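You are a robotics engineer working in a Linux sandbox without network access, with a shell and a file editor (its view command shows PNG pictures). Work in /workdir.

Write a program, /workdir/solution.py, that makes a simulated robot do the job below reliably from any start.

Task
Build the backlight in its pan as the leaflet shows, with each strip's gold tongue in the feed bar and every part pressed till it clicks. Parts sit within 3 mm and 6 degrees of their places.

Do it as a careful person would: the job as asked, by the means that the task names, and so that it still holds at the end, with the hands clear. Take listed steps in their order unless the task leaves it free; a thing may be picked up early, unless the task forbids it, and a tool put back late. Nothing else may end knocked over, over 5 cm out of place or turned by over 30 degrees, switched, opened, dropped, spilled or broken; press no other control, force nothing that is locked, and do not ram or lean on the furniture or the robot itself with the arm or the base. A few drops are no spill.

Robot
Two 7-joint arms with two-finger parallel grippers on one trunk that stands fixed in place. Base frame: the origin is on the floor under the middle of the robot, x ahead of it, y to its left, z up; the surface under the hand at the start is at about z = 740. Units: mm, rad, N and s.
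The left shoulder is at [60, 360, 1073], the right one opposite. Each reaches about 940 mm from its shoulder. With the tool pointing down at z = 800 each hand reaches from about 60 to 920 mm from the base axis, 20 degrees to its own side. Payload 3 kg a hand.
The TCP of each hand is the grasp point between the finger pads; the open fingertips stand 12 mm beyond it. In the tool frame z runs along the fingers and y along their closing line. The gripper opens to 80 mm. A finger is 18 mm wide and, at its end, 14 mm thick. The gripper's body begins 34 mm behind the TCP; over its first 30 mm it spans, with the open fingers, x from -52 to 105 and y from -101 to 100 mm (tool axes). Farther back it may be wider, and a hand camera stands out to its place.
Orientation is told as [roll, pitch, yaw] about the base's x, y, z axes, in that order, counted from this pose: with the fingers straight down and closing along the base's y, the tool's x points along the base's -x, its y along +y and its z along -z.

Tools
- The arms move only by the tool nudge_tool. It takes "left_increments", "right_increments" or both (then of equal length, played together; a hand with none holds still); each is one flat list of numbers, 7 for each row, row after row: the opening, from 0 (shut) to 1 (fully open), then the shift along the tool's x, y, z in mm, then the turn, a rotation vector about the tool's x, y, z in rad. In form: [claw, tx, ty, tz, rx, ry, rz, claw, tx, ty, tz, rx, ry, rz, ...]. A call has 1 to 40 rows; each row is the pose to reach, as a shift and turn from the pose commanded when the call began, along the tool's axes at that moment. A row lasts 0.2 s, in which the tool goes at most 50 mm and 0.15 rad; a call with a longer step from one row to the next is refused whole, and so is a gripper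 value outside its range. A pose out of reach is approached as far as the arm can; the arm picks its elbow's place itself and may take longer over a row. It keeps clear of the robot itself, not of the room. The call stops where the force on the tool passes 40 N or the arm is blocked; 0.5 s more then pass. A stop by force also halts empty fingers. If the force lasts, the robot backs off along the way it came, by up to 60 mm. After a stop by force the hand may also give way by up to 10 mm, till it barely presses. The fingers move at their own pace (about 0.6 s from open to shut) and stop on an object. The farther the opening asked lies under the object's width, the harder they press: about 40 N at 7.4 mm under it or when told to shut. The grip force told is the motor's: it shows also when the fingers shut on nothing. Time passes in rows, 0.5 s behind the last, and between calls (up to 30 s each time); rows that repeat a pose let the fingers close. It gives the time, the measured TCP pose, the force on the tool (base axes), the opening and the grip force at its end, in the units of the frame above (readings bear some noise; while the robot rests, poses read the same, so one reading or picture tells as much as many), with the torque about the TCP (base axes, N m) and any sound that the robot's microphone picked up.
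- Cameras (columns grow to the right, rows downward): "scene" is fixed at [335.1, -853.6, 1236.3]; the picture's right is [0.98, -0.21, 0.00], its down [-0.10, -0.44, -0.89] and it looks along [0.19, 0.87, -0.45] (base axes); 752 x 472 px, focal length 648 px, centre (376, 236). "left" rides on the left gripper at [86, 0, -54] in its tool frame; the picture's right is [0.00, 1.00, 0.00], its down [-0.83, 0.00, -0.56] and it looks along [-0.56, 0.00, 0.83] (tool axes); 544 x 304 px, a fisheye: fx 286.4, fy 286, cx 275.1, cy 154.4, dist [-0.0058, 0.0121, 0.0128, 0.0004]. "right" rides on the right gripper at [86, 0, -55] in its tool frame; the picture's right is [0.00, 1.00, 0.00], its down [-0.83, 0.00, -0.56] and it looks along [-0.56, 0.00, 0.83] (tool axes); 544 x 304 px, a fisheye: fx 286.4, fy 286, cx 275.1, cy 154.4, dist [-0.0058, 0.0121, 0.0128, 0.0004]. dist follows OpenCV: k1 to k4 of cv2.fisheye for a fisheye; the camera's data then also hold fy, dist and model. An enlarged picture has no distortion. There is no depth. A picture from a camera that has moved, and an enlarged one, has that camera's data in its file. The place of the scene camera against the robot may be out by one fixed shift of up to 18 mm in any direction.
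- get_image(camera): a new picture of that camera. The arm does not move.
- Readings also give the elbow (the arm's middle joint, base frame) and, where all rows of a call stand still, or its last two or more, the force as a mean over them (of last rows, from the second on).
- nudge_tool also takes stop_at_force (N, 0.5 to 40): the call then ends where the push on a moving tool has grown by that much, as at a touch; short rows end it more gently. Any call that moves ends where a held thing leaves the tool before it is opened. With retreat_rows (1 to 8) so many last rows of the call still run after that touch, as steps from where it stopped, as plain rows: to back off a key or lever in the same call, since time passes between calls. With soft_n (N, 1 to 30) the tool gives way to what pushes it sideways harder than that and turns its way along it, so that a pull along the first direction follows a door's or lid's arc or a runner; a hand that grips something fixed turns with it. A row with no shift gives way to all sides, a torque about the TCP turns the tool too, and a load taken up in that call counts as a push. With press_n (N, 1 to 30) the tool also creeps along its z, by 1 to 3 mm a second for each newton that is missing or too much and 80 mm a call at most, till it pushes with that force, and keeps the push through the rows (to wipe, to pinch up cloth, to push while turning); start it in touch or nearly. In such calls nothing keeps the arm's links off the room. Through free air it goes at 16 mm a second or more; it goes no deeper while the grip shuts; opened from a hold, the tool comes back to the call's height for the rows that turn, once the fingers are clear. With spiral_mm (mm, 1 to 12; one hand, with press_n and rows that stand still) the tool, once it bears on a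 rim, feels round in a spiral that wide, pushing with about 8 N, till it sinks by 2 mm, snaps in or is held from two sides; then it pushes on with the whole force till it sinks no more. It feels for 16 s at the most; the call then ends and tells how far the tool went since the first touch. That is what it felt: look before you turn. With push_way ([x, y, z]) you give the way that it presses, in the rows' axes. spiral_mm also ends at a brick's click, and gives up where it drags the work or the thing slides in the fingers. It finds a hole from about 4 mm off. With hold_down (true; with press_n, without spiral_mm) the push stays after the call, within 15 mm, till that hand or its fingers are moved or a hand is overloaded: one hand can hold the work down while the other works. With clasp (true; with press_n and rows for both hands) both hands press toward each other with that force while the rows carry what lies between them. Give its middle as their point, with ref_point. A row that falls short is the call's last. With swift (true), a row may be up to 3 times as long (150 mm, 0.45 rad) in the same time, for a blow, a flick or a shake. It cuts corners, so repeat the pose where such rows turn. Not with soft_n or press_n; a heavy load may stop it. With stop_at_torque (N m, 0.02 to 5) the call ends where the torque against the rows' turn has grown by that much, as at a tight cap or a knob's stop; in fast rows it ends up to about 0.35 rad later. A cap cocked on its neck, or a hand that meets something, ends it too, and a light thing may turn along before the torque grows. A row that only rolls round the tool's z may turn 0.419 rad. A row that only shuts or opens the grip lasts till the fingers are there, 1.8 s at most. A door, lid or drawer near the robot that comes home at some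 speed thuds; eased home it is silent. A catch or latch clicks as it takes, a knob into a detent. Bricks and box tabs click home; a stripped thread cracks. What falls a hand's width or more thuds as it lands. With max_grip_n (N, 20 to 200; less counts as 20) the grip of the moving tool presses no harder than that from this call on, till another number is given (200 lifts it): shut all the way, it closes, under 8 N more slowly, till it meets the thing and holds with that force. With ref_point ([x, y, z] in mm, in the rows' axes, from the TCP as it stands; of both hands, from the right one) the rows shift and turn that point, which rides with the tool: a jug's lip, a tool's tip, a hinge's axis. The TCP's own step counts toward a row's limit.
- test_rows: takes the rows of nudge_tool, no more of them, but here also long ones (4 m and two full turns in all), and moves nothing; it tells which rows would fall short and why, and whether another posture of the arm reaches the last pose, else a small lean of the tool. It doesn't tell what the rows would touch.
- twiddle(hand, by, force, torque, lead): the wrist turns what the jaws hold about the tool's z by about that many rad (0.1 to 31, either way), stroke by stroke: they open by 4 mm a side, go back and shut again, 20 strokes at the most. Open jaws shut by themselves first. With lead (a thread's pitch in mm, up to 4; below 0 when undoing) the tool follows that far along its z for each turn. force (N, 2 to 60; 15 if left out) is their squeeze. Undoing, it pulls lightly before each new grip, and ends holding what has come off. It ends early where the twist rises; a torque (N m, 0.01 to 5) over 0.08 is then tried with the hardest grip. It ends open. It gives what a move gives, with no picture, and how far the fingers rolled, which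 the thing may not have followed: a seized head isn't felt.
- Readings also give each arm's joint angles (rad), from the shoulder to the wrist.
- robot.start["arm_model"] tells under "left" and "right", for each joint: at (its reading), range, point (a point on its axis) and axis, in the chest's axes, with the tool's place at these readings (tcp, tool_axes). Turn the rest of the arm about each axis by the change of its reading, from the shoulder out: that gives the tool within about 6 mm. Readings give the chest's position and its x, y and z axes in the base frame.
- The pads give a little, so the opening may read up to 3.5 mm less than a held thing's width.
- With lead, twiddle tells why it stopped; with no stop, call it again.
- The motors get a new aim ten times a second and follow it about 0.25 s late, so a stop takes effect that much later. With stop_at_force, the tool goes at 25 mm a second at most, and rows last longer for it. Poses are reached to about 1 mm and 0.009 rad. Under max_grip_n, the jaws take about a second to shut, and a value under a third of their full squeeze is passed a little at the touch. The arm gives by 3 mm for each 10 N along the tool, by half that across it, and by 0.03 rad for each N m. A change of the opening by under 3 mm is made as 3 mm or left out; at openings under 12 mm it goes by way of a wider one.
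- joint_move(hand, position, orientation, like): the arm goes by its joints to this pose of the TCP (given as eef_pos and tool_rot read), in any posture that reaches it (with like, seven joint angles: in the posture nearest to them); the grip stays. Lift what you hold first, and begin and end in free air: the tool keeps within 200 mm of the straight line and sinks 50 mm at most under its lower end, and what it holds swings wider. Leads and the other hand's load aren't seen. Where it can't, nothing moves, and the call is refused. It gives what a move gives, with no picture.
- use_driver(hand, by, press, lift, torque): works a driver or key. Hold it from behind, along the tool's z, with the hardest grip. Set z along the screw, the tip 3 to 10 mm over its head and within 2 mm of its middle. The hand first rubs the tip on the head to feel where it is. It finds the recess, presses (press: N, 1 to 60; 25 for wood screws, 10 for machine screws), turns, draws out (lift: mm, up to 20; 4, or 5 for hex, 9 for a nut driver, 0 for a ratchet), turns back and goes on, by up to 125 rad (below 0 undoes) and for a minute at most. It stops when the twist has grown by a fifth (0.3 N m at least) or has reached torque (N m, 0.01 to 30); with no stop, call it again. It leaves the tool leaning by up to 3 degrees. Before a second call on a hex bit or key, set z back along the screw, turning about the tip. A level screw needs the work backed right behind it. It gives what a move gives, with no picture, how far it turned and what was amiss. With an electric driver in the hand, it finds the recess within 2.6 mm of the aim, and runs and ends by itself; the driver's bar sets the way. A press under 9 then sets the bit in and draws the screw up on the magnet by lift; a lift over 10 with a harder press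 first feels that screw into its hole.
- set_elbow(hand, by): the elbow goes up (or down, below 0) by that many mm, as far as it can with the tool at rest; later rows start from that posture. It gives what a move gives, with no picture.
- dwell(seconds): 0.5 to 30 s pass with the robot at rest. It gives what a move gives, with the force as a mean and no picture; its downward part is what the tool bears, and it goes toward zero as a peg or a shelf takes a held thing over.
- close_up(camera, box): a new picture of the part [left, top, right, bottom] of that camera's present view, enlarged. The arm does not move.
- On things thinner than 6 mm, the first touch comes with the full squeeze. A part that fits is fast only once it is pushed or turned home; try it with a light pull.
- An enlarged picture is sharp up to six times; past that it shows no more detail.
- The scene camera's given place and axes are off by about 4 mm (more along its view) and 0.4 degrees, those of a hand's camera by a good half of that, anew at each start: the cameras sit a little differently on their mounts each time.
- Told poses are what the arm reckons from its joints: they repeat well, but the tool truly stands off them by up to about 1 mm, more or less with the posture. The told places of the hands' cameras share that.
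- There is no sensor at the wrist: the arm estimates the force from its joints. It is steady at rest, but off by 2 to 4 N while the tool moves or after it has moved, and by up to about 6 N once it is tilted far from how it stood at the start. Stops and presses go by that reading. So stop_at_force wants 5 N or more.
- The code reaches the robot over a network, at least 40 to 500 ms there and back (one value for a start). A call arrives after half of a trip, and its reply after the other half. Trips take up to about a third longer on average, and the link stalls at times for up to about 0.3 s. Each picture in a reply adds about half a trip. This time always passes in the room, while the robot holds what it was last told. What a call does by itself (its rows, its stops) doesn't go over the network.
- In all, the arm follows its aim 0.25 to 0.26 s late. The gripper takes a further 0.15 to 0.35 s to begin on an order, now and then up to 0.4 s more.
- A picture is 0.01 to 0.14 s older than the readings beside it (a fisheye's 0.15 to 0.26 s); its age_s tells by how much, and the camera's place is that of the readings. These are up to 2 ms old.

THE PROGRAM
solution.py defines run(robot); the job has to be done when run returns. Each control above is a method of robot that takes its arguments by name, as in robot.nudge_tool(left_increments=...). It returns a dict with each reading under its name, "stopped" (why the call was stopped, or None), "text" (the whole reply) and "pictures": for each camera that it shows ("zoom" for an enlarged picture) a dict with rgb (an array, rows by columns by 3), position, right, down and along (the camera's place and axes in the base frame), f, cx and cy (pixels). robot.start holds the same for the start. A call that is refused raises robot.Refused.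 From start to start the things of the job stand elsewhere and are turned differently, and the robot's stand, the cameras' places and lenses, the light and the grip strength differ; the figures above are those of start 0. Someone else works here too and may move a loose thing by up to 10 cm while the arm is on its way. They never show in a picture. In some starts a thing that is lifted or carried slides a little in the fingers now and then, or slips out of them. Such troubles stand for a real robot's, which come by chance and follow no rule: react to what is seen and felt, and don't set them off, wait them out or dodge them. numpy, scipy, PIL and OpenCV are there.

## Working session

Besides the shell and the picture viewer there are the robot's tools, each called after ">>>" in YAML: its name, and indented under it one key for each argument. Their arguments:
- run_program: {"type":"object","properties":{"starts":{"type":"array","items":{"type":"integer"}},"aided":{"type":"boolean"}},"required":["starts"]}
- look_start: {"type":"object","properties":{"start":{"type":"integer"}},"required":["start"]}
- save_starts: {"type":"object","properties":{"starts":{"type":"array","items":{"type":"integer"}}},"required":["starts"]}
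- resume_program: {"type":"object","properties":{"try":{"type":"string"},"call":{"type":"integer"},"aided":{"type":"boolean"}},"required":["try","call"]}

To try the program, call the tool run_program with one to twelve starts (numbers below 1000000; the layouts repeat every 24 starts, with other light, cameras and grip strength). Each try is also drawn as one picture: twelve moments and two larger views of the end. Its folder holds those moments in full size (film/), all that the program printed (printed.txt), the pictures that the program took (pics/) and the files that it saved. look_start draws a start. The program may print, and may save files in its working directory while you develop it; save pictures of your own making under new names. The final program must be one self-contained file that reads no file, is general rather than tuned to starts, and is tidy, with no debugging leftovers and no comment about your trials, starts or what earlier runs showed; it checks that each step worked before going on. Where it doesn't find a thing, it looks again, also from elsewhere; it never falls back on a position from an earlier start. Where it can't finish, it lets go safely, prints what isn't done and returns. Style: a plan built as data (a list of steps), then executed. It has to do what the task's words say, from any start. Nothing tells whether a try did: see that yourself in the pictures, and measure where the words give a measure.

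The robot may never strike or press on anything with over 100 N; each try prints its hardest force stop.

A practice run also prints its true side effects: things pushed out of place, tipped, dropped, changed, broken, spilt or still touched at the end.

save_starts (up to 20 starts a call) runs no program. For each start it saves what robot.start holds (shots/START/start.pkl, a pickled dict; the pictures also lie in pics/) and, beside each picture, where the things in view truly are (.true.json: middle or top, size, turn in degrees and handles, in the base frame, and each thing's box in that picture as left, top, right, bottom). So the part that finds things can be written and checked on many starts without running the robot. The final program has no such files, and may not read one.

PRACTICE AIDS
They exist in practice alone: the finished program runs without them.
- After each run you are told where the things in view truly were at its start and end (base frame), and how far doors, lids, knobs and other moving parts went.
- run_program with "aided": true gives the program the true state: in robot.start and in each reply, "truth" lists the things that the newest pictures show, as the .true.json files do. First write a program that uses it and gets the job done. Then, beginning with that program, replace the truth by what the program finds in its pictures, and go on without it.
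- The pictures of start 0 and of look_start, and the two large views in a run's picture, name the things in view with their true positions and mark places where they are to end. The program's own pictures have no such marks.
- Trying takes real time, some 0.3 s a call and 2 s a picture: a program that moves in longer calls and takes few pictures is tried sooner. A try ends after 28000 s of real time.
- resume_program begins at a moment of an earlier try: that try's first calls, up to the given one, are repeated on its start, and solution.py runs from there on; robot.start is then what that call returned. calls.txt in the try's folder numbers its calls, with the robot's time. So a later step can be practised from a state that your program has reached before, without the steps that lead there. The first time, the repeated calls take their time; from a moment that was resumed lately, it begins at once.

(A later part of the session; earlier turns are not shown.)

>>> run_program:
  starts: [300,301,302,303,304,305,306,307,308,309,310,311]

```text
start 300: the program ran to its end; ended at 694 s after 356 calls; force stops 0; side effects: none; picture: runs/045_start300/film.png
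truly, at the start (base frame, mm): green feed bar middle [369.0, 140.0, 769.0], turned 0.0 degrees; short light strip middle [539.0, 204.0, 768.0], turned 0.0 degrees; short light strip middle [539.0, 250.0, 768.0], turned 180.0 degrees; short light strip middle [539.0, 296.0, 768.0], turned 0.0 degrees; short light strip middle [539.0, -184.0, 768.0], turned 180.0 degrees; white support pin middle [406.0, -104.0, 763.0], turned 84.0 degrees; white support pin middle [382.0, -168.0, 763.0], turned -114.0 degrees; white support pin middle [342.0, -10.0, 763.0], turned 113.0 degrees; white support pin middle [406.0, 30.0, 763.0], turned 9.0 degrees; white support pin middle [377.0, 2.0, 763.0], turned 17.0 degrees; black end rail middle [537.0, -232.0, 758.0], turned -90.0 degrees; black end rail middle [537.0, -278.0, 758.0], turned -90.0 degrees; orange dust blower middle [682.0, -355.0, 792.0], turned -90.0 degrees; backlight leaflet middle [782.0, 10.0, 885.0], turned -90.0 degrees; backlight pan middle [535.0, 10.0, 765.0], turned -90.0 degrees; green job board middle [607.0, 10.0, 752.0], turned -90.0 degrees
truly, at the end (base frame, mm): green feed bar middle [535.0, 137.0, 765.0], turned 90.0 degrees; short light strip middle [463.0, 9.0, 768.0], turned -90.0 degrees; short light strip middle [559.0, 9.0, 768.0], turned -90.0 degrees; short light strip middle [607.0, 9.0, 768.0], turned -90.0 degrees; short light strip middle [511.0, 9.0, 768.0], turned -90.0 degrees; white support pin middle [583.0, -74.0, 768.0], turned 84.0 degrees; white support pin middle [487.0, -74.0, 768.0], turned -83.0 degrees; white support pin middle [535.0, 6.0, 768.0], turned 115.0 degrees; white support pin middle [583.0, 86.0, 768.0], turned 9.0 degrees; white support pin middle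 [487.0, 86.0, 768.0], turned -28.0 degrees; black end rail middle [535.0, 162.0, 776.0], turned -90.0 degrees; black end rail middle [535.0, -141.0, 776.0], turned 90.0 degrees; red screen brush middle [368.0, 422.0, 785.0], turned -90.0 degrees; yellow swab tube middle [368.0, -398.0, 780.0], turned -90.0 degrees; blue screen spray middle [372.0, -340.0, 795.0], turned -90.0 degrees; green polish jar middle [372.0, 362.0, 769.0], turned -90.0 degrees
Every part has clicked home.
seated 12 real 892 cpu 28

start 301: the program ran to its end; ended at 1590 s after 729 calls; force stops 0; side effects: bl pin4 on the floor; picture: runs/045_start301/film.png
truly, at the start (base frame, mm): green feed bar middle [519.0, 40.0, 769.0], turned 0.0 degrees; short light strip middle [689.0, 104.0, 768.0], turned 0.0 degrees; short light strip middle [689.0, 150.0, 768.0], turned -180.0 degrees; short light strip middle [689.0, 196.0, 768.0], turned 0.0 degrees; short light strip middle [689.0, -284.0, 768.0], turned -180.0 degrees; white support pin middle [543.0, -339.0, 763.0], turned 23.0 degrees; white support pin middle [543.0, -149.0, 763.0], turned 107.0 degrees; white support pin middle [554.0, -375.0, 763.0], turned -3.0 degrees; white support pin middle [514.0, -92.0, 763.0], turned 95.0 degrees; white support pin middle [470.0, -315.0, 746.0], turned -147.0 degrees; black end rail middle [687.0, -332.0, 758.0], turned -90.0 degrees; black end rail middle [687.0, -378.0, 758.0], turned -90.0 degrees; blue screen spray middle [522.0, -440.0, 795.0], turned -90.0 degrees; green polish jar middle [522.0, 262.0, 769.0], turned -90.0 degrees; red screen brush middle [518.0, 322.0, 785.0], turned -90.0 degrees; yellow swab tube middle [518.0, -498.0, 780.0], turned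 -90.0 degrees
truly, at the end (base frame, mm): green feed bar middle [685.0, 36.0, 765.0], turned 90.0 degrees; short light strip middle [613.0, -91.0, 768.0], turned -90.0 degrees; short light strip middle [661.0, -91.0, 768.0], turned -90.0 degrees; short light strip middle [709.0, -92.0, 768.0], turned -90.0 degrees; short light strip middle [757.0, -92.0, 768.0], turned -90.0 degrees; white support pin middle [733.0, -175.0, 768.0], turned -7.0 degrees; white support pin middle [733.0, -15.0, 768.0], turned 108.0 degrees; white support pin middle [637.0, -14.0, 768.0], turned -31.0 degrees; white support pin middle [685.0, -95.0, 768.0], turned 139.0 degrees; white support pin middle [763.0, -219.0, 8.0], turned -103.0 degrees; black end rail middle [687.0, -332.0, 758.0], turned -90.0 degrees; black end rail middle [687.0, -378.0, 758.0], turned -90.0 degrees; yellow swab tube middle [518.0, -498.0, 780.0], turned -90.0 degrees; blue screen spray middle [522.0, -440.0, 795.0], turned -90.0 degrees; red screen brush middle [518.0, 322.0, 785.0], turned -90.0 degrees; grey replacement remote middle [587.0, 555.0, 749.0], turned 2.0 degrees
support pin at (-48, -85) of the pan: the fingers did not get hold of the support pin
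support pin at (-48, -85) of the pan: no support pin is to be seen
support pin at (-48, -85) of the pan: no support pin is to be seen
support pin at (-48, -85) of the pan: no support pin is to be seen
support pin at (-48, -85) of the pan: no support pin is to be seen
support pin at (-48, -85) of the pan: no support pin is to be seen
support pin at (-48, -85) of the pan: no support pin is to be seen
support pin at (-48, -85) of the pan: no support pin is to be seen
Not done: support pin at (-48, -85) of the pan; end rail at (0, 152) of the pan; end rail at (0, -152) of the pan
seated 9 real 1652 cpu 137

start 302: the program ran to its end; ended at 762 s after 386 calls; force stops 0; side effects: none; picture: runs/045_start302/film.png
truly, at the start (base frame, mm): green feed bar middle [469.0, 140.0, 769.0], turned 0.0 degrees; short light strip middle [639.0, 204.0, 768.0], turned 0.0 degrees; short light strip middle [639.0, 250.0, 768.0], turned 180.0 degrees; short light strip middle [639.0, 296.0, 768.0], turned 0.0 degrees; short light strip middle [639.0, -184.0, 768.0], turned 180.0 degrees; white support pin middle [500.0, 74.0, 763.0], turned 43.0 degrees; white support pin middle [452.0, -111.0, 763.0], turned 104.0 degrees; white support pin middle [468.0, -283.0, 763.0], turned 53.0 degrees; white support pin middle [439.0, -23.0, 763.0], turned -44.0 degrees; white support pin middle [452.0, -82.0, 763.0], turned 60.0 degrees; black end rail middle [716.0, -240.0, 758.0], turned -88.0 degrees; black end rail middle [622.0, -280.0, 758.0], turned 93.0 degrees; green polish jar middle [472.0, 362.0, 769.0], turned -90.0 degrees; red screen brush middle [468.0, 422.0, 785.0], turned -90.0 degrees; screen care caddy middle [652.0, 435.0, 755.0],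 turned -90.0 degrees; backlight pan middle [635.0, 10.0, 765.0], turned -90.0 degrees
truly, at the end (base frame, mm): green feed bar middle [635.0, 136.0, 765.0], turned 90.0 degrees; short light strip middle [611.0, 8.0, 768.0], turned -90.0 degrees; short light strip middle [659.0, 8.0, 768.0], turned -90.0 degrees; short light strip middle [707.0, 8.0, 768.0], turned -90.0 degrees; short light strip middle [563.0, 8.0, 768.0], turned -90.0 degrees; white support pin middle [683.0, 85.0, 768.0], turned 58.0 degrees; white support pin middle [587.0, 85.0, 768.0], turned 103.0 degrees; white support pin middle [587.0, -75.0, 768.0], turned 128.0 degrees; white support pin middle [683.0, -75.0, 768.0], turned -44.0 degrees; white support pin middle [635.0, 5.0, 768.0], turned 17.0 degrees; black end rail middle [635.0, 162.0, 776.0], turned -90.0 degrees; black end rail middle [635.0, -141.0, 776.0], turned 90.0 degrees; red screen brush middle [468.0, 422.0, 785.0], turned -90.0 degrees; yellow swab tube middle [468.0, -398.0, 780.0], turned -90.0 degrees; blue screen spray middle [472.0, -340.0, 795.0], turned -90.0 degrees; green polish jar middle [472.0, 362.0, 769.0], turned -90.0 degrees
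Every part has clicked home.
seated 12 real 944 cpu 27

start 303: the program ran to its end; ended at 764 s after 434 calls; force stops 0; side effects: none; picture: runs/045_start303/film.png
truly, at the start (base frame, mm): green feed bar middle [419.0, 40.0, 769.0], turned 0.0 degrees; short light strip middle [589.0, 104.0, 768.0], turned 0.0 degrees; short light strip middle [589.0, 150.0, 768.0], turned -180.0 degrees; short light strip middle [589.0, 196.0, 768.0], turned 0.0 degrees; short light strip middle [589.0, -284.0, 768.0], turned -180.0 degrees; white support pin middle [384.0, -214.0, 763.0], turned -179.0 degrees; white support pin middle [411.0, -205.0, 763.0], turned -87.0 degrees; white support pin middle [456.0, -384.0, 763.0], turned 126.0 degrees; white support pin middle [434.0, -83.0, 763.0], turned 38.0 degrees; white support pin middle [461.0, -234.0, 763.0], turned 136.0 degrees; black end rail middle [587.0, -332.0, 758.0], turned -90.0 degrees; black end rail middle [587.0, -378.0, 758.0], turned -90.0 degrees; green polish jar middle [422.0, 262.0, 769.0], turned -90.0 degrees; backlight pan middle [585.0, -90.0, 765.0], turned -90.0 degrees; red screen brush middle [418.0, 322.0, 785.0], turned -90.0 degrees; blue screen spray middle [422.0, -440.0, 795.0], turned -90.0 degrees
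truly, at the end (base frame, mm): green feed bar middle [585.0, 37.0, 765.0], turned -90.0 degrees; short light strip middle [513.0, -91.0, 768.0], turned -90.0 degrees; short light strip middle [561.0, -91.0, 768.0], turned -90.0 degrees; short light strip middle [609.0, -91.0, 768.0], turned -90.0 degrees; short light strip middle [657.0, -91.0, 768.0], turned -90.0 degrees; white support pin middle [585.0, -94.0, 768.0], turned -179.0 degrees; white support pin middle [537.0, -14.0, 768.0], turned -27.0 degrees; white support pin middle [537.0, -174.0, 768.0], turned -135.0 degrees; white support pin middle [633.0, -14.0, 768.0], turned 38.0 degrees; white support pin middle [633.0, -174.0, 768.0], turned 134.0 degrees; black end rail middle [585.0, 62.0, 776.0], turned -90.0 degrees; black end rail middle [585.0, -241.0, 776.0], turned -90.0 degrees; blue screen spray middle [422.0, -440.0, 795.0], turned -90.0 degrees; yellow swab tube middle [418.0, -498.0, 780.0], turned -90.0 degrees; red screen brush middle [418.0, 322.0, 785.0], turned -90.0 degrees; grey replacement remote middle [487.0, 555.0, 749.0], turned 2.0 degrees
end rail at (0, -152) of the pan: the end rail does not lie in its seat
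Every part has clicked home.
seated 12 real 969 cpu 41

start 304: the program ran to its end; ended at 888 s after 515 calls; force stops 0; side effects: none; picture: runs/045_start304/film.png
truly, at the start (base frame, mm): green feed bar middle [419.0, 90.0, 769.0], turned 0.0 degrees; short light strip middle [589.0, 154.0, 768.0], turned 0.0 degrees; short light strip middle [589.0, 200.0, 768.0], turned -180.0 degrees; short light strip middle [589.0, 246.0, 768.0], turned 0.0 degrees; short light strip middle [589.0, -234.0, 768.0], turned -180.0 degrees; white support pin middle [387.0, -314.0, 763.0], turned -148.0 degrees; white support pin middle [462.0, -292.0, 763.0], turned 171.0 degrees; white support pin middle [453.0, -336.0, 763.0], turned 168.0 degrees; white support pin middle [442.0, -49.0, 763.0], turned 7.0 degrees; white support pin middle [412.0, -33.0, 763.0], turned 161.0 degrees; black end rail middle [587.0, -282.0, 758.0], turned -90.0 degrees; black end rail middle [587.0, -328.0, 758.0], turned -90.0 degrees; green polish jar middle [422.0, 312.0, 769.0], turned -90.0 degrees; red screen brush middle [418.0, 372.0, 785.0], turned -90.0 degrees; screen care caddy middle [602.0, 385.0, 755.0], turned -90.0 degrees; blue screen spray middle [422.0, -390.0, 795.0], turned -90.0 degrees
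truly, at the end (base frame, mm): green feed bar middle [585.0, 87.0, 765.0], turned -90.0 degrees; short light strip middle [513.0, -41.0, 768.0], turned -90.0 degrees; short light strip middle [609.0, -41.0, 768.0], turned -90.0 degrees; short light strip middle [657.0, -41.0, 768.0], turned -90.0 degrees; short light strip middle [561.0, -41.0, 768.0], turned -90.0 degrees; white support pin middle [537.0, 36.0, 768.0], turned -85.0 degrees; white support pin middle [585.0, -44.0, 768.0], turned 155.0 degrees; white support pin middle [537.0, -124.0, 768.0], turned 37.0 degrees; white support pin middle [633.0, 36.0, 768.0], turned 8.0 degrees; white support pin middle [633.0, -124.0, 768.0], turned 160.0 degrees; black end rail middle [585.0, 112.0, 776.0], turned -90.0 degrees; black end rail middle [585.0, -191.0, 776.0], turned -90.0 degrees; yellow swab tube middle [418.0, -448.0, 780.0], turned -90.0 degrees; blue screen spray middle [422.0, -390.0, 795.0], turned -90.0 degrees; red screen brush middle [418.0, 372.0, 785.0], turned -90.0 degrees; green polish jar middle [422.0, 312.0, 769.0], turned -90.0 degrees
support pin at (-48, -85) of the pan: the support pin is no longer where it was seen
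end rail at (0, -152) of the pan: the end rail does not lie in its seat
Every part has clicked home.
seated 12 real 1046 cpu 46

start 305: the program ran to its end; ended at 745 s after 408 calls; force stops 0; side effects: none; picture: runs/045_start305/film.png
truly, at the start (base frame, mm): green feed bar middle [419.0, 40.0, 769.0], turned 0.0 degrees; short light strip middle [589.0, 104.0, 768.0], turned 0.0 degrees; short light strip middle [589.0, 150.0, 768.0], turned -180.0 degrees; short light strip middle [589.0, 196.0, 768.0], turned 0.0 degrees; short light strip middle [589.0, -284.0, 768.0], turned -180.0 degrees; white support pin middle [388.0, 59.0, 763.0], turned -114.0 degrees; white support pin middle [419.0, -80.0, 763.0], turned -137.0 degrees; white support pin middle [461.0, -54.0, 763.0], turned -88.0 degrees; white support pin middle [384.0, -87.0, 763.0], turned 110.0 degrees; white support pin middle [427.0, -347.0, 763.0], turned 138.0 degrees; black end rail middle [587.0, -332.0, 758.0], turned -90.0 degrees; black end rail middle [587.0, -378.0, 758.0], turned -90.0 degrees; blue screen spray middle [422.0, -440.0, 795.0], turned -90.0 degrees; screen care caddy middle [602.0, 335.0, 755.0], turned -90.0 degrees; green polish jar middle [422.0, 262.0, 769.0], turned -90.0 degrees; red screen brush middle [418.0, 322.0, 785.0], turned -90.0 degrees
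truly, at the end (base frame, mm): green feed bar middle [585.0, 36.0, 765.0], turned -90.0 degrees; short light strip middle [513.0, -92.0, 768.0], turned -90.0 degrees; short light strip middle [561.0, -92.0, 768.0], turned -90.0 degrees; short light strip middle [609.0, -92.0, 768.0], turned -90.0 degrees; short light strip middle [657.0, -92.0, 768.0], turned -90.0 degrees; white support pin middle [537.0, -15.0, 768.0], turned -115.0 degrees; white support pin middle [633.0, -175.0, 768.0], turned -136.0 degrees; white support pin middle [633.0, -15.0, 768.0], turned -85.0 degrees; white support pin middle [585.0, -95.0, 768.0], turned 115.0 degrees; white support pin middle [537.0, -175.0, 768.0], turned 94.0 degrees; black end rail middle [585.0, 61.0, 776.0], turned -90.0 degrees; black end rail middle [585.0, -242.0, 776.0], turned -90.0 degrees; blue screen spray middle [422.0, -440.0, 795.0], turned -90.0 degrees; yellow swab tube middle [418.0, -498.0, 780.0], turned -90.0 degrees; red screen brush middle [418.0, 322.0, 785.0], turned -90.0 degrees; grey replacement remote middle [487.0, 555.0, 749.0], turned 2.0 degrees
end rail at (0, -152) of the pan: the end rail does not lie in its seat
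Every part has clicked home.
seated 12 real 979 cpu 41

start 306: the program ran to its end; ended at 942 s after 475 calls; force stops 0; side effects: none; picture: runs/045_start306/film.png
truly, at the start (base frame, mm): green feed bar middle [319.0, 140.0, 769.0], turned 0.0 degrees; short light strip middle [489.0, 204.0, 768.0], turned 0.0 degrees; short light strip middle [489.0, 250.0, 768.0], turned 180.0 degrees; short light strip middle [489.0, 296.0, 768.0], turned 0.0 degrees; short light strip middle [489.0, -184.0, 768.0], turned 180.0 degrees; white support pin middle [319.0, 7.0, 763.0], turned -4.0 degrees; white support pin middle [342.0, -103.0, 763.0], turned -137.0 degrees; white support pin middle [319.0, -249.0, 763.0], turned 68.0 degrees; white support pin middle [371.0, -253.0, 763.0], turned -162.0 degrees; white support pin middle [304.0, -75.0, 763.0], turned 130.0 degrees; black end rail middle [487.0, -232.0, 758.0], turned -90.0 degrees; black end rail middle [487.0, -278.0, 758.0], turned -90.0 degrees; orange dust blower middle [632.0, -355.0, 792.0], turned -90.0 degrees; red screen brush middle [318.0, 422.0, 785.0], turned -90.0 degrees; screen care caddy middle [502.0, 435.0, 755.0], turned -90.0 degrees; green polish jar middle [322.0, 362.0, 769.0], turned -90.0 degrees
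truly, at the end (base frame, mm): green feed bar middle [485.0, 135.0, 765.0], turned 90.0 degrees; short light strip middle [413.0, 7.0, 768.0], turned -90.0 degrees; short light strip middle [461.0, 7.0, 768.0], turned -90.0 degrees; short light strip middle [557.0, 7.0, 768.0], turned -90.0 degrees; short light strip middle [509.0, 7.0, 768.0], turned -90.0 degrees; white support pin middle [485.0, 4.0, 768.0], turned -48.0 degrees; white support pin middle [533.0, 84.0, 768.0], turned -137.0 degrees; white support pin middle [438.0, -76.0, 768.0], turned 23.0 degrees; white support pin middle [534.0, -76.0, 768.0], turned -177.0 degrees; white support pin middle [437.0, 84.0, 768.0], turned 116.0 degrees; black end rail middle [485.0, 161.0, 776.0], turned -90.0 degrees; black end rail middle [486.0, -142.0, 776.0], turned -90.0 degrees; red screen brush middle [318.0, 422.0, 785.0], turned -90.0 degrees; yellow swab tube middle [318.0, -398.0, 780.0], turned -90.0 degrees; blue screen spray middle [322.0, -340.0, 795.0], turned -90.0 degrees; green polish jar middle [322.0, 362.0, 769.0], turned -90.0 degrees
end rail at (0, -152) of the pan: the end rail does not lie in its seat
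Every part has clicked home.
seated 12 real 1060 cpu 39

start 307: the program ran to its end; ended at 1004 s after 521 calls; force stops 0; side effects: none; picture: runs/045_start307/film.png
truly, at the start (base frame, mm): green feed bar middle [519.0, 140.0, 769.0], turned 0.0 degrees; short light strip middle [689.0, 204.0, 768.0], turned 0.0 degrees; short light strip middle [689.0, 250.0, 768.0], turned -180.0 degrees; short light strip middle [689.0, 296.0, 768.0], turned 0.0 degrees; short light strip middle [689.0, -184.0, 768.0], turned -180.0 degrees; white support pin middle [507.0, 10.0, 763.0], turned -168.0 degrees; white support pin middle [563.0, 116.0, 763.0], turned 121.0 degrees; white support pin middle [560.0, 60.0, 763.0], turned -173.0 degrees; white support pin middle [536.0, -233.0, 763.0], turned -60.0 degrees; white support pin middle [559.0, -12.0, 763.0], turned -33.0 degrees; black end rail middle [687.0, -232.0, 758.0], turned -90.0 degrees; black end rail middle [687.0, -278.0, 758.0], turned -90.0 degrees; green polish jar middle [522.0, 362.0, 769.0], turned -90.0 degrees; red screen brush middle [518.0, 422.0, 785.0], turned -90.0 degrees; backlight pan middle [685.0, 10.0, 765.0], turned -90.0 degrees; blue screen spray middle [522.0, -340.0, 795.0], turned -90.0 degrees
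truly, at the end (base frame, mm): green feed bar middle [685.0, 137.0, 765.0], turned 90.0 degrees; short light strip middle [613.0, 9.0, 768.0], turned -90.0 degrees; short light strip middle [709.0, 9.0, 768.0], turned -90.0 degrees; short light strip middle [757.0, 9.0, 768.0], turned -90.0 degrees; short light strip middle [661.0, 9.0, 768.0], turned -90.0 degrees; white support pin middle [685.0, 6.0, 768.0], turned -140.0 degrees; white support pin middle [637.0, -74.0, 768.0], turned 4.0 degrees; white support pin middle [733.0, 86.0, 768.0], turned -174.0 degrees; white support pin middle [637.0, 86.0, 768.0], turned -14.0 degrees; white support pin middle [733.0, -74.0, 768.0], turned -33.0 degrees; black end rail middle [685.0, 162.0, 776.0], turned -90.0 degrees; black end rail middle [685.0, -141.0, 776.0], turned -90.0 degrees; red screen brush middle [518.0, 422.0, 785.0], turned -90.0 degrees; yellow swab tube middle [518.0, -398.0, 780.0], turned -90.0 degrees; blue screen spray middle [522.0, -340.0, 795.0], turned -90.0 degrees; green polish jar middle [522.0, 362.0, 769.0], turned -90.0 degrees
support pin at (48, 75) of the pan: the support pin is no longer where it was seen
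end rail at (0, 152) of the pan: the end rail does not lie in its seat
Every part has clicked home.
seated 12 real 1121 cpu 52

start 308: the program ran to its end; ended at 803 s after 428 calls; force stops 0; side effects: none; picture: runs/045_start308/film.png
truly, at the start (base frame, mm): green feed bar middle [419.0, 90.0, 769.0], turned 0.0 degrees; short light strip middle [589.0, 154.0, 768.0], turned 0.0 degrees; short light strip middle [589.0, 200.0, 768.0], turned -180.0 degrees; short light strip middle [589.0, 246.0, 768.0], turned 0.0 degrees; short light strip middle [589.0, -234.0, 768.0], turned -180.0 degrees; white support pin middle [425.0, 214.0, 763.0], turned -114.0 degrees; white support pin middle [467.0, -282.0, 763.0], turned -90.0 degrees; white support pin middle [390.0, -233.0, 763.0], turned -101.0 degrees; white support pin middle [396.0, -283.0, 763.0], turned 175.0 degrees; white support pin middle [387.0, -337.0, 763.0], turned -165.0 degrees; black end rail middle [587.0, -282.0, 758.0], turned -90.0 degrees; black end rail middle [587.0, -328.0, 758.0], turned -90.0 degrees; orange dust blower middle [732.0, -405.0, 792.0], turned -90.0 degrees; purple screen cloth middle [563.0, -450.0, 759.0], its own corners [[495.0, -359.0, 759.0], [568.0, -441.0, 741.0], [616.0, -495.0, 741.0], [592.0, -347.0, 740.0]], 24% lying open; blue screen spray middle [422.0, -390.0, 795.0], turned -90.0 degrees; green polish jar middle [422.0, 312.0, 769.0], turned -90.0 degrees
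truly, at the end (base frame, mm): green feed bar middle [585.0, 87.0, 765.0], turned -90.0 degrees; short light strip middle [513.0, -41.0, 768.0], turned -90.0 degrees; short light strip middle [561.0, -41.0, 768.0], turned -90.0 degrees; short light strip middle [609.0, -41.0, 768.0], turned -90.0 degrees; short light strip middle [657.0, -41.0, 768.0], turned -90.0 degrees; white support pin middle [633.0, 36.0, 768.0], turned -159.0 degrees; white support pin middle [633.0, -124.0, 768.0], turned -101.0 degrees; white support pin middle [585.0, -44.0, 768.0], turned -100.0 degrees; white support pin middle [537.0, 36.0, 768.0], turned 114.0 degrees; white support pin middle [537.0, -124.0, 768.0], turned -104.0 degrees; black end rail middle [585.0, 112.0, 776.0], turned -90.0 degrees; black end rail middle [585.0, -191.0, 776.0], turned -90.0 degrees; yellow swab tube middle [418.0, -448.0, 780.0], turned -90.0 degrees; blue screen spray middle [422.0, -390.0, 795.0], turned -90.0 degrees; red screen brush middle [418.0, 372.0, 785.0], turned -90.0 degrees; green polish jar middle [422.0, 312.0, 769.0], turned -90.0 degrees
end rail at (0, 152) of the pan: the end rail does not lie in its seat
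Every part has clicked home.
seated 12 real 977 cpu 40

start 309: the program ran to its end; ended at 689 s after 360 calls; force stops 0; side effects: none; picture: runs/045_start309/film.png
truly, at the start (base frame, mm): green feed bar middle [319.0, 140.0, 769.0], turned 0.0 degrees; short light strip middle [489.0, 204.0, 768.0], turned 0.0 degrees; short light strip middle [489.0, 250.0, 768.0], turned -180.0 degrees; short light strip middle [489.0, 296.0, 768.0], turned 0.0 degrees; short light strip middle [489.0, -184.0, 768.0], turned -180.0 degrees; white support pin middle [287.0, 116.0, 763.0], turned -25.0 degrees; white support pin middle [352.0, -259.0, 763.0], turned 22.0 degrees; white support pin middle [284.0, 76.0, 763.0], turned 84.0 degrees; white support pin middle [328.0, -93.0, 763.0], turned 107.0 degrees; white support pin middle [287.0, -47.0, 763.0], turned -174.0 degrees; black end rail middle [487.0, -232.0, 758.0], turned -90.0 degrees; black end rail middle [487.0, -278.0, 758.0], turned -90.0 degrees; backlight leaflet middle [732.0, 10.0, 885.0], turned -90.0 degrees; orange dust blower middle [632.0, -355.0, 792.0], turned -90.0 degrees; backlight pan middle [485.0, 10.0, 765.0], turned -90.0 degrees; green job board middle [557.0, 10.0, 752.0], turned -90.0 degrees
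truly, at the end (base frame, mm): green feed bar middle [485.0, 137.0, 765.0], turned 90.0 degrees; short light strip middle [461.0, 9.0, 768.0], turned -90.0 degrees; short light strip middle [509.0, 9.0, 768.0], turned -90.0 degrees; short light strip middle [557.0, 9.0, 768.0], turned -90.0 degrees; short light strip middle [413.0, 9.0, 768.0], turned -90.0 degrees; white support pin middle [437.0, 86.0, 768.0], turned -25.0 degrees; white support pin middle [437.0, -74.0, 768.0], turned -9.0 degrees; white support pin middle [533.0, 86.0, 768.0], turned 83.0 degrees; white support pin middle [485.0, 6.0, 768.0], turned 15.0 degrees; white support pin middle [533.0, -74.0, 768.0], turned -174.0 degrees; black end rail middle [485.0, 162.0, 776.0], turned -90.0 degrees; black end rail middle [485.0, -141.0, 776.0], turned -90.0 degrees; red screen brush middle [318.0, 422.0, 785.0], turned -90.0 degrees; yellow swab tube middle [318.0, -398.0, 780.0], turned -90.0 degrees; blue screen spray middle [322.0, -340.0, 795.0], turned -90.0 degrees; green polish jar middle [322.0, 362.0, 769.0], turned -90.0 degrees
Every part has clicked home.
seated 12 real 835 cpu 27

start 310: the program ran to its end; ended at 908 s after 475 calls; force stops 0; side effects: none; picture: runs/045_start310/film.png
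truly, at the start (base frame, mm): green feed bar middle [469.0, 90.0, 769.0], turned 0.0 degrees; short light strip middle [639.0, 154.0, 768.0], turned 0.0 degrees; short light strip middle [639.0, 200.0, 768.0], turned 180.0 degrees; short light strip middle [639.0, 246.0, 768.0], turned 0.0 degrees; short light strip middle [639.0, -234.0, 768.0], turned 180.0 degrees; white support pin middle [499.0, -172.0, 763.0], turned 137.0 degrees; white support pin middle [456.0, -159.0, 763.0], turned 93.0 degrees; white support pin middle [452.0, -314.0, 763.0], turned 85.0 degrees; white support pin middle [445.0, -30.0, 763.0], turned 42.0 degrees; white support pin middle [507.0, -42.0, 763.0], turned -94.0 degrees; black end rail middle [637.0, -282.0, 758.0], turned -90.0 degrees; black end rail middle [637.0, -328.0, 758.0], turned -90.0 degrees; red screen brush middle [468.0, 372.0, 785.0], turned -90.0 degrees; green polish jar middle [472.0, 312.0, 769.0], turned -90.0 degrees; screen care caddy middle [652.0, 385.0, 755.0], turned -90.0 degrees; backlight pan middle [635.0, -40.0, 765.0], turned -90.0 degrees
truly, at the end (base frame, mm): green feed bar middle [635.0, 87.0, 765.0], turned 90.0 degrees; short light strip middle [563.0, -41.0, 768.0], turned -90.0 degrees; short light strip middle [611.0, -41.0, 768.0], turned -90.0 degrees; short light strip middle [659.0, -41.0, 768.0], turned -90.0 degrees; short light strip middle [707.0, -41.0, 768.0], turned -90.0 degrees; white support pin middle [683.0, -124.0, 768.0], turned 135.0 degrees; white support pin middle [587.0, -124.0, 768.0], turned 94.0 degrees; white support pin middle [587.0, 36.0, 768.0], turned 160.0 degrees; white support pin middle [635.0, -44.0, 768.0], turned 43.0 degrees; white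 support pin middle [683.0, 36.0, 768.0], turned -96.0 degrees; black end rail middle [635.0, 112.0, 776.0], turned -90.0 degrees; black end rail middle [635.0, -191.0, 776.0], turned 90.0 degrees; yellow swab tube middle [468.0, -448.0, 780.0], turned -90.0 degrees; blue screen spray middle [472.0, -390.0, 795.0], turned -90.0 degrees; red screen brush middle [468.0, 372.0, 785.0], turned -90.0 degrees; green polish jar middle [472.0, 312.0, 769.0], turned -90.0 degrees
end rail at (0, -152) of the pan: the end rail does not go into its seat
Every part has clicked home.
seated 12 real 1051 cpu 30

start 311: the program ran to its end; ended at 956 s after 444 calls; force stops 0; side effects: none; picture: runs/045_start311/film.png
truly, at the start (base frame, mm): green feed bar middle [419.0, -10.0, 769.0], turned 0.0 degrees; short light strip middle [589.0, 54.0, 768.0], turned 0.0 degrees; short light strip middle [589.0, 100.0, 768.0], turned -180.0 degrees; short light strip middle [589.0, 146.0, 768.0], turned 0.0 degrees; short light strip middle [589.0, -334.0, 768.0], turned -180.0 degrees; white support pin middle [384.0, -315.0, 763.0], turned -165.0 degrees; white support pin middle [387.0, -410.0, 763.0], turned -78.0 degrees; white support pin middle [451.0, -89.0, 763.0], turned 31.0 degrees; white support pin middle [430.0, -417.0, 763.0], turned 164.0 degrees; white support pin middle [412.0, -293.0, 763.0], turned 7.0 degrees; black end rail middle [587.0, -382.0, 758.0], turned -90.0 degrees; black end rail middle [587.0, -428.0, 758.0], turned -90.0 degrees; blue screen spray middle [422.0, -490.0, 795.0], turned -90.0 degrees; yellow swab tube middle [418.0, -548.0, 780.0], turned -90.0 degrees; purple screen cloth middle [563.0, -550.0,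 759.0], its own corners [[495.0, -459.0, 759.0], [568.0, -541.0, 741.0], [616.0, -595.0, 741.0], [592.0, -447.0, 740.0]], 24% lying open; orange dust blower middle [732.0, -505.0, 792.0], turned -90.0 degrees
truly, at the end (base frame, mm): green feed bar middle [585.0, -13.0, 765.0], turned -90.0 degrees; short light strip middle [513.0, -141.0, 768.0], turned -90.0 degrees; short light strip middle [657.0, -141.0, 768.0], turned -90.0 degrees; short light strip middle [561.0, -141.0, 768.0], turned -90.0 degrees; short light strip middle [609.0, -141.0, 768.0], turned -90.0 degrees; white support pin middle [633.0, -224.0, 768.0], turned -166.0 degrees; white support pin middle [585.0, -144.0, 768.0], turned -29.0 degrees; white support pin middle [633.0, -64.0, 768.0], turned 30.0 degrees; white support pin middle [537.0, -224.0, 768.0], turned 44.0 degrees; white support pin middle [537.0, -64.0, 768.0], turned -98.0 degrees; black end rail middle [585.0, 12.0, 776.0], turned -90.0 degrees; black end rail middle [585.0, -291.0, 776.0], turned -90.0 degrees; blue screen spray middle [422.0, -490.0, 795.0], turned -90.0 degrees; yellow swab tube middle [418.0, -548.0, 780.0], turned -90.0 degrees; grey replacement remote middle [487.0, 505.0, 749.0], turned 2.0 degrees; red screen brush middle [418.0, 272.0, 785.0], turned -90.0 degrees
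end rail at (0, -152) of the pan: the end rail did not click home
Every part has clicked home.
seated 12 real 1059 cpu 40
```

```bash
cd /workdir && cp final_040.py solution.py; cat st6.py; python st6.py 045; cat L.sh S.sh sh.py
```

```text
import glob,re,sys,numpy as np
num=lambda s:[float(x) for x in re.findall(r'-?\d+\.?\d*(?:e-?\d+)?',s)]
first=[];out=[]
for f in sorted(sum([glob.glob(f'runs/{r}_*/log.txt') for r in sys.argv[1:]],[])):
    rail=False; S=[]
    for l in open(f):
        w=l.split()
        if len(w)<3: continue
        if l.rstrip().endswith('of the pan') and 'PRINT' not in l: rail='rail' in l; S.append([])
        if not rail: continue
        n=num(l.split(']',1)[1])
        if w[2]=='down': S[-1].append([n[0],n[1],n[5],None])
        if w[2]=='hold' and S[-1]: S[-1][-1][3]=n[4]
    for s in S:
        if len(s)==1: first.append(s[0][1])
        elif s: out.append(' '.join(('%.1f(%.0f,%.0f,%.0f)'%(x,h,p,r) if r is not None else '%.1f'%x+'!'*(h>2.5)) for h,x,p,r in s))
print(len(first),np.round(np.percentile(first,[0,10,50,90,100]),1)); print(' | '.join(out))
25 [-0.6 -0.3  0.2  0.4  0.7]
0.5(7,-4,-3) 0.2(6,-1,0) -0.5 | 0.2(5,-6,-5) 1.7 | 0.7(3,-13,-13) 1.0 | 0.5(5,-7,-3) 0.4(5,-7,-10) -0.1(4,-10,-0) 1.2(4,-7,-11) 2.3(3,-9,-10) -1.1 | 0.3(4,-3,-2) 0.2(4,-7,2) -0.6(4,-1,-2) 0.5(5,-2,-1) 1.7(4,-2,2) -1.1(4,-2,4) 0.6(4,0,-4) -0.1(11,-6,1) 2.9(4,-3,4) -2.5!
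#!/bin/bash
# L.sh run_start fromcall tocall
echo == $1; ./lg.sh $1 1 9999 190 | awk -v a=$2 -v b=$3 '{c=substr($2,2)+0} c>=a&&c<=b' | grep -vE "parked|EVENT nudge_tool None" | cut -c1-${4:-150}
#!/bin/bash
for s in "$@"; do echo == $s; ./lg.sh $s 1 9999 230 | grep -E "EDGE|PRINT|SETUP DONE|survey" | sed 's/ pin(.*//; s/ rail([^)]*)//g; s/light strip at ([^)]*)://; s/feed bar at ([^)]*)://' | tail -n +2 | cut -c1-115 | uniq -f2; done
from dev import *
import sys
ims=[]
for a in sys.argv[3:]:
    s,i=a.split(':')
    im=draw(lv(s,int(i)),[]); cv2.putText(im,a,(5,25),0,.8,(255,255,0),2); ims.append(im)
sheet(ims,int(sys.argv[1]),'/workdir/pics/a.png',int(sys.argv[2]))
```

```bash
cd /workdir && diff src_040/b_models.py src/b_models.py; diff src_040/g_job.py src/g_job.py | head -220; diff src_040/e_arm.py src/e_arm.py; diff src_040/f_bench.py src/f_bench.py; diff src_040/c_view.py src/c_view.py
```

```text
156a157
>     held_shape: list = None  # its outline over the pan, where that tells more
157a159,160
>     edgewise: "Kind" = None  # what it looks like and how it is taken when it stands on a long edge
>     rolls: tuple = (0, 0.55, -0.55)  # by which it may be turned about its length with that look
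173a177,184
> def edgewise(kind, places, shape):
>     """A bar or strip on its edge is taken over a clip or lens, at one of the places along it."""
>     middle = kind.bulk[:, 2].max() / 2
>     return replace(kind, shape=shape, rolls=(1.8, -1.8), pattern=lambda u, v: kind.pattern(u, 2 * v),
>                    grips=[frame((x, 0, middle), roll=roll) @ grip for x in places for roll in (PI / 2, -PI / 2)
>                           for grip in grips((0,), (5.7, 8.7))])
> 
> 
174a186
> EDGEWISE_WIDTH = 10  # the fingers shut farther than this on a bar or a strip that stands on its edge
176c188,189
< CLIPS, BAR_HOLES = (-72, -24, 24, 72), (-48, 48)
---
> CLIPS = (-72, -24, 24, 72)
> BAR_HOLES = [lathe([(2.55, 1.4)], x) for x in (-48, 48)]
182c195
<     [Patch(BAR_CLIPS, brighter, 2), Patch([lathe([(2.55, 1.4)], x) for x in BAR_HOLES], unlike, 0.7)],
---
>     [Patch(BAR_CLIPS, redder, 2), Patch(BAR_HOLES + BAR_CLIPS, unlike, 0.7, lambda p: p[:, 2] < 1.5)],
186a200
> BAR.held_shape = [*BAR.shape, Patch(BAR.solids, greener, 3, lambda p: (abs(p[:, :2]) > (87, 8.5)).any(1))]
188c202
<     BAR, shape=[Patch([BAR_PLATE], greener, 3), BAR.shape[1]], feature=greenness,
---
>     BAR, shape=[Patch([BAR_PLATE], greener, 3), Patch(BAR_HOLES, unlike, 0.7)], feature=greenness,
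189a204
> BAR.edgewise = edgewise(BAR, (16, -16, 32, -32, 64, -64, 80, -80), BAR.held_shape[::2])
201a217,219
> STRIP.edgewise = edgewise(STRIP, LEDS, [Patch(STRIP.solids, paler, 6, lambda p: p[:, 2] < 1.7),
>                                         Patch(STRIP.solids, paler, 1.2, lambda p: p[:, 2] > 2.2),
>                                         Patch([TONGUE], yellower, 1.5, lambda p: p[:, 0] > 116.5)])
205,206c223,224
<     return [Patch([body], blacker, 3, lambda p: abs(p[:, 0]) < 93.6),
<             Patch([body], blacker, 0.7, lambda p: abs(p[:, 0]) > 93.6)]
---
>     return [Patch([body], blacker, 3, lambda p: abs(p[:, 0]) < 93.3),
>             Patch([body], blacker, 0.7, lambda p: abs(p[:, 0]) > 93.3)]
209c227
< RAIL_BODY = box((-94.1, 94.1), (-6.85, 6.85), (0, 12))
---
> RAIL_BODY = box((-93.8, 93.8), (-6.85, 6.85), (0, 12))
211c229
<     "end rail", [RAIL_BODY], rail_shape(RAIL_BODY), side_shape=rail_shape(box((-94.1, 94.1), (-5.8, 5.8), (0, 13.7))),
---
>     "end rail", [RAIL_BODY], rail_shape(RAIL_BODY), side_shape=rail_shape(box((-93.8, 93.8), (-5.8, 5.8), (0, 13.7))),
223c241,242
<            grips=grips((0, 4, -4), (21.3,), ROUND), press_at=(0, 0, 22), let_go_between=(0, 2.6), turns=ROUND)
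---
>            grips=grips((0, 4, -4), (21.3,), ROUND), press_at=(0, 0, 22), let_go_between=(0, 2.6), turns=ROUND,
>            held_shape=[Patch(PIN_SOLIDS, unlike, 0.6)])
251c270,278
<         return self.kind.back is not None and self.pose[2, 2] < 0
---
>         return self.kind.back is not None and self.pose[2, 2] < -0.5
> 
>     @property
>     def on_edge(self):
>         return self.kind.edgewise is not None and abs(self.pose[2, 2]) <= 0.5
> 
>     @property
>     def look(self):
>         return self.kind.edgewise if self.on_edge else self.kind.back if self.overturned else self.kind
25c25
<         *(Step(RAIL, frame((0, 151.5 * side, 18)), aside=(0, 44 * side, 0)) for side in (1, -1))]
---
>         *(Step(RAIL, frame((0, 151.5 * side, 18)), aside=(0, 20 * side, 0)) for side in (1, -1))]
27c27
< MEETING = frame((500, 0, 1020))  # where one hand passes a part to the other
---
> MEETING = frame((560, 0, 1000))  # where one hand passes a part to the other
51c51,54
<         return self.part.kind.width - 4 < self.arm.width < span(self.part.kind, self.grip) + 2
---
>         """Whether the fingers stand as wide as the part is; they may have turned a canted one onto its edge."""
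>         part, kind = self.part, self.part.kind
>         widest = EDGEWISE_WIDTH if part.on_edge else max(span(kind, self.grip), kind.width) + 2
>         return self.arm.holds and (0 if part.cant else kind.width - 4) < self.arm.width < widest
58a62,69
>     def square_up(self):
>         """Notes that the fingers have turned a canted part flat or, as their opening tells, onto its edge."""
>         cant, on_edge = self.part.cant, self.arm.width < EDGEWISE_WIDTH
>         turn = frame(roll=(np.copysign(PI / 2, cant) if on_edge else PI * round(cant / PI)) - cant)
>         self.part.pose, self.grip = self.part.pose @ turn, inv(turn) @ self.grip
>         if self.part.on_edge:
>             self.grip[2, 3] = self.arm.width / 2
> 
72a84,86
>     if part.on_edge:
>         return [(inv(part.pose) @ levelled(part.pose @ grip), abs(grip[:2, 3]) @ (0.05, 0.5))
>                 for grip in part.look.grips if (part.pose @ grip)[2, 2] > 0]
190,191c204,205
<         pose, share = fit_lying(kind.back if part.overturned else kind, part.pose, [carry.arm.look(middle)], spread,
<                                 (5, 3, 2, 1, 0.6), frame(part.pose[:3, 3]))
---
>         pose, share = fit_lying(part.look, part.pose, [carry.arm.look(middle)], spread, (5, 3, 2, 1, 0.6),
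>                                 frame(part.pose[:3, 3]))
193c207
<         if share < 0.5:
---
>         if share < (0.3 if part.cant else 0.5):
216c230
<         if not (arm.width > 5 if part.cant else carry.is_held):
---
>         if not carry.is_held:
220,221c234,235
<         if part.cant and not (part.overturned or by_knob(kind, carry.grip)):  # the fingers square it up
<             part.pose, carry.grip = part.pose @ frame(roll=-part.cant), frame(roll=part.cant) @ carry.grip
---
>         if part.cant and not by_knob(kind, carry.grip):
>             carry.square_up()
230a245
>         shape = kind.held_shape or kind.shape
232d246
<             shape = [replace(patch, cue=unlike) for patch in kind.shape]
237,239c251,253
<             fits = (fit(kind.shape, pads @ slide @ inv(pads) @ pose, [view], (2, 0.3, 2, 0.005, 0.04, 0.015),
<                         about=pads) for slide in slides)
<         found, share = best_fit(fits, 0.8 if kind is STRIP else 0.65)
---
>             fits = (fit(shape, pads @ slide @ inv(pads) @ pose, [view], (2, 0.3, 2, 0.005, 0.04, 0.015), about=pads)
>                     for slide in slides)
>         found, share = best_fit(fits, 0.8 if kind in (BAR, STRIP) else 0.65)
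288c302
<         if carry is not None and carry.arm.width > 1:
---
>         if carry is not None and carry.arm.holds:
378c392
<         on_edge = MEETING @ frame(roll=giver.sign * turn / 2) @ heading
---
>         offered = MEETING @ frame(roll=giver.sign * turn / 2) @ heading
381,382c395,397
<         self.travel(giver, on_edge @ given.grip, load=[given.load])
<         taker.move(on_edge @ raised(grip, 150), on_edge @ raised(grip, 50), rest=2, opening=kind.width + 20)
---
>         self.travel(giver, offered @ given.grip, load=[given.load])
>         ahead = shifted(MEETING, (90, 320 * taker.sign, -20))  # reaching out first keeps the elbow on top
>         taker.move(ahead, offered @ raised(grip, 150), offered @ raised(grip, 50), rest=2, opening=kind.width + 20)
392a408,417
>     def turn_face_up(self):
>         """Passes a bar or strip from hand to hand till it is held from its top."""
>         part = self.carry.part
>         faces_away = part.on_edge and self.carry.grip[2, 1] * self.carry.arm.sign > 0
>         if faces_away:  # the other hand only gets at its back
>             self.carry.grip = OVERTURN @ self.carry.grip
>             self.hand_over(PI / 2)
>             self.carry.grip = OVERTURN @ self.carry.grip
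>         self.hand_over(PI if faces_away or part.overturned else PI / 2)
> 
426c451
<         """Lays out one of the long parts that are canted, overturned or hemmed in."""
---
>         """Lays out one of the long parts that are canted, on edge, overturned or hemmed in."""
436,437c461,462
<         if carry.part.overturned:
<             self.hand_over(PI)
---
>         if carry.part.overturned or carry.part.on_edge:
>             self.turn_face_up()
28a29
>         self.holds = self.width > 0.3
```

```bash
cd /workdir && for s in 303 305 308; do echo == $s; awk '/end rail at \(0, 152\) of the pan$/{f=1} f' runs/045_start$s/log.txt | grep -vE "parked|EVENT nudge_tool None|joints|option" | cut -c1-150 | head -42; done
```

```text
== 303
[v49 c317] end rail at (0, 152) of the pan
[v50 c320]   pre [ 0.33 -0.3   0.21 -0.01  0.6  -0.46] 0.92
[v50 c324]   at [ 0.26  0.11 -0.05  0.01 -3.6  -4.19]
[v50 c325]   gripped 13.2 [-0.1   0.12  0.   -0.    0.    0.  ]
[v51 c328]   hold [ 0.11 -0.04  0.59  0.18 -2.8  -4.01] 0.93
[v51 c328]   pan [-0.96  0.3   0.86  0.    0.   -0.43] 0.9
[v51 c333]   down 7.25 [ 0.54  0.44  7.24  2.17 -4.2  -1.38] False
[v52 c335]   hold [-0.07 -0.01  0.05  0.02 -3.36  0.35] 0.92
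[v52 c335]   pan [-0.07  0.21  0.69  0.    0.    0.38] 0.9
[v52 c340]   down 6.17 [ 0.21  0.01  6.17  0.19 -0.56  3.58] False
[v53 c342]   hold [ 0.02 -0.   -0.08  0.04  0.49 -0.69] 0.94
[v53 c342]   pan [ 0.23 -0.15  0.77  0.    0.    0.09] 0.91
[v53 c347]   down 1.41 [-0.5   0.26  1.41  2.23 -2.07  3.8 ] False
[v53 c354]   press 24 -0.4 [-0.39  0.25] 1 [ 0.7 -0.7 -0.3]
[v53 c355] end rail at (0, -152) of the pan
[v54 c359]   pre [-0.33 -0.48  0.28  0.13  2.24 -1.61] 0.96
[v54 c365]   at [ 0.12 -0.13 -0.2  -2.12 -2.24 -1.06]
[v54 c366]   gripped 13.4 [ 0.   -0.13 -0.1   0.    0.    0.  ]
[v55 c369]   hold [-0.21 -0.04  0.57 -0.07  7.74  0.71] 0.88
[v55 c369]   pan [ 0.35 -0.26  1.13  0.    0.    1.04] 0.93
[v55 c374]   down 2.0 [  0.46  -0.15   2.    -1.93 -11.03   1.64] False
[v55 c382]   press 24 3.64 [0.77 0.77] 0 [-1.2  0.9  1.8]
[v55 c383] PRINT end rail at (0, -152) of the pan: the end rail does not lie in its seat
[v65 c404]   pan [0.01 0.13 0.   0.   0.   3.09] 0.78
[v65 c404] survey rail(1,-152,22)
[v65 c404] end rail at (0, -152) of the pan
[v66 c408]   pre [ 0.09 -0.16 -0.15 -0.2   1.22 -0.92] 0.97
[v66 c414]   at [ 0.58  0.68  0.62 -0.41 -2.56  5.03]
[v66 c415]   gripped 13.2 [-0.1   0.78 -0.   -0.04 -0.08 -1.  ]
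[v67 c418]   hold [ 0.35 -0.06  0.63 -0.14 -2.72  6.91] 0.98
[v67 c418]   pan [-0.31 -0.06  1.14  0.    0.   -1.02] 0.91
[v67 c427]   down 0.54 [ 0.15  0.04  0.54 -1.73  1.85 -0.26] False
[v67 c432]   press 24 -0.97 [ 0.19 -0.09] 1 [-0.3 -1.5 -0.1]
[v67 c434] PRINT Every part has clicked home.
== 305
[v50 c311] end rail at (0, 152) of the pan
[v51 c314]   pre [ 0.09 -0.16  0.54 -0.06  1.2   0.56] 0.91
[v51 c323]   at [ 0.27 -0.23  0.13  7.04  3.81  4.44]
[v51 c324]   gripped 13.2 [ 0.1  -0.24  0.    0.   -0.01 -1.  ]
[v52 c327]   hold [ -0.4    0.01   0.97   0.45 -10.32   2.01] 0.99
[v52 c327]   pan [-0.44 -0.12  1.33  0.    0.   -2.73] 0.91
[v52 c332]   down 1.8 [ 0.64 -0.06  1.81  0.48  2.84 -4.38] False
[v52 c337]   press 24 -0.64 [-0.58 -0.23] 1 [-0.8  1.3  0.1]
[v52 c338] end rail at (0, -152) of the pan
[v53 c342]   pre [-0.56 -0.46  0.73 -0.    0.86 -0.21] 0.96
[v53 c346]   at [ 0.26  0.4   0.52 -1.99 -2.86  0.54]
[v53 c347]   gripped 13.4 [-0.1  0.4  0.   0.   0.   0. ]
[v54 c350]   hold [-0.19 -0.02  0.43 -0.15  0.78  0.74] 0.9
[v54 c350]   pan [ 0.19 -0.13  1.74  0.    0.    1.13] 1.0
[v54 c355]   down 1.75 [ 0.06 -0.36  1.75  1.85 -6.36  0.21] False
[v54 c360]   press 24 3.74 [0.11 1.35] 0 [-0.8  3.3  3.1]
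[v54 c361] PRINT end rail at (0, -152) of the pan: the end rail does not lie in its seat
[v64 c382]   pan [ 0.63 -0.33  0.    0.    0.    2.05] 0.7
[v64 c382] survey rail(1,-152,23)
[v64 c382] end rail at (0, -152) of the pan
[v65 c386]   pre [ 0.63 -0.19 -0.6  -0.18  1.3   1.76] 0.93
[v65 c391]   at [-0.03  0.    0.06 -8.05 -1.42 -0.54]
[v65 c392]   gripped 13.4 [-0.11  0.4  -0.2   0.    0.   -0.  ]
[v66 c395]   hold [-0.04 -0.01  0.95  0.11 -2.24  3.92] 0.94
[v66 c395]   pan [-0.41 -0.19  1.21  0.    0.    0.72] 0.92
[v66 c401]   down 1.27 [ 0.67  0.16  1.27 -2.84 -4.75 -3.33] False
[v66 c406]   press 24 -0.42 [ 0.09 -0.14] 1 [ 2.9  1.5 -0.8]
[v66 c408] PRINT Every part has clicked home.
== 308
[v51 c335] end rail at (0, 152) of the pan
[v52 c338]   pre [-0.09  0.54  0.31 -0.08  0.3   1.17] 0.92
[v52 c341]   at [-0.17  0.1   0.81  0.08 -2.3  -1.66]
[v52 c342]   gripped 13.3 [ 0.1   0.1  -0.    0.02 -0.    9.  ]
[v53 c345]   hold [-0.1   0.04 -0.08  0.65  4.52 -7.72] 0.88
[v53 c345]   pan [-0.51 -0.27  1.51  0.    0.   -1.01] 0.95
[v53 c347]   down 2.33 [ 0.36 -0.01  2.32  0.58 -7.18 -2.11] False
[v53 c352]   press 24 4.11 [ 0.17 -0.6 ] 0 [-3.  -3.2  4. ]
[v53 c353] PRINT end rail at (0, 152) of the pan: the end rail does not lie in its seat
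[v63 c374]   pan [ 1.16 -0.52  0.    0.    0.    2.43] 0.88
[v63 c374] survey rail(2,-289,0) rail(1,152,21)
[v63 c374] end rail at (0, 152) of the pan
[v64 c378]   pre [0.26 0.03 1.43 0.07 3.45 1.77] 0.97
[v64 c388]   at [ 0.18 -0.08 -0.78  3.07 -5.12  2.23]
[v64 c389]   gripped 13.3 [-0.02  0.17  0.48 -7.    4.98 -0.5 ]
[v65 c392]   hold [ 0.69 -0.08 -0.69 -0.32 -6.88  0.5 ] 0.87
[v65 c392]   pan [-0.68  0.19  0.58  0.    0.    0.46] 0.91
[v65 c395]   down 0.72 [-0.55  0.17  0.72  1.62  0.23 -2.28] False
[v65 c400]   press 24 -0.66 [0.04 0.17] 1 [0.6 2.7 0.2]
[v65 c401] end rail at (0, -152) of the pan
[v66 c406]   pre [-0.12  0.44  0.4  -0.12  0.74  0.51] 0.96
[v66 c413]   at [ 0.05  0.1   1.19  0.13  2.26 -3.11]
[v66 c414]   gripped 13.3 [ 0.1  0.1 -0.3 -0.  -1.   0. ]
[v67 c417]   hold [-0.3   0.09  0.36 -0.52 10.39  0.67] 0.84
[v67 c417]   pan [-0.21  0.29  1.4   0.    0.   -1.54] 0.96
[v67 c421]   down -0.11 [ 0.2   0.2  -0.12  5.35 -2.86 -0.61] False
[v67 c426]   press 24 -0.88 [-0.34  0.2 ] 1 [-2.1 -2.2  1.1]
[v67 c428] PRINT Every part has clicked home.
```

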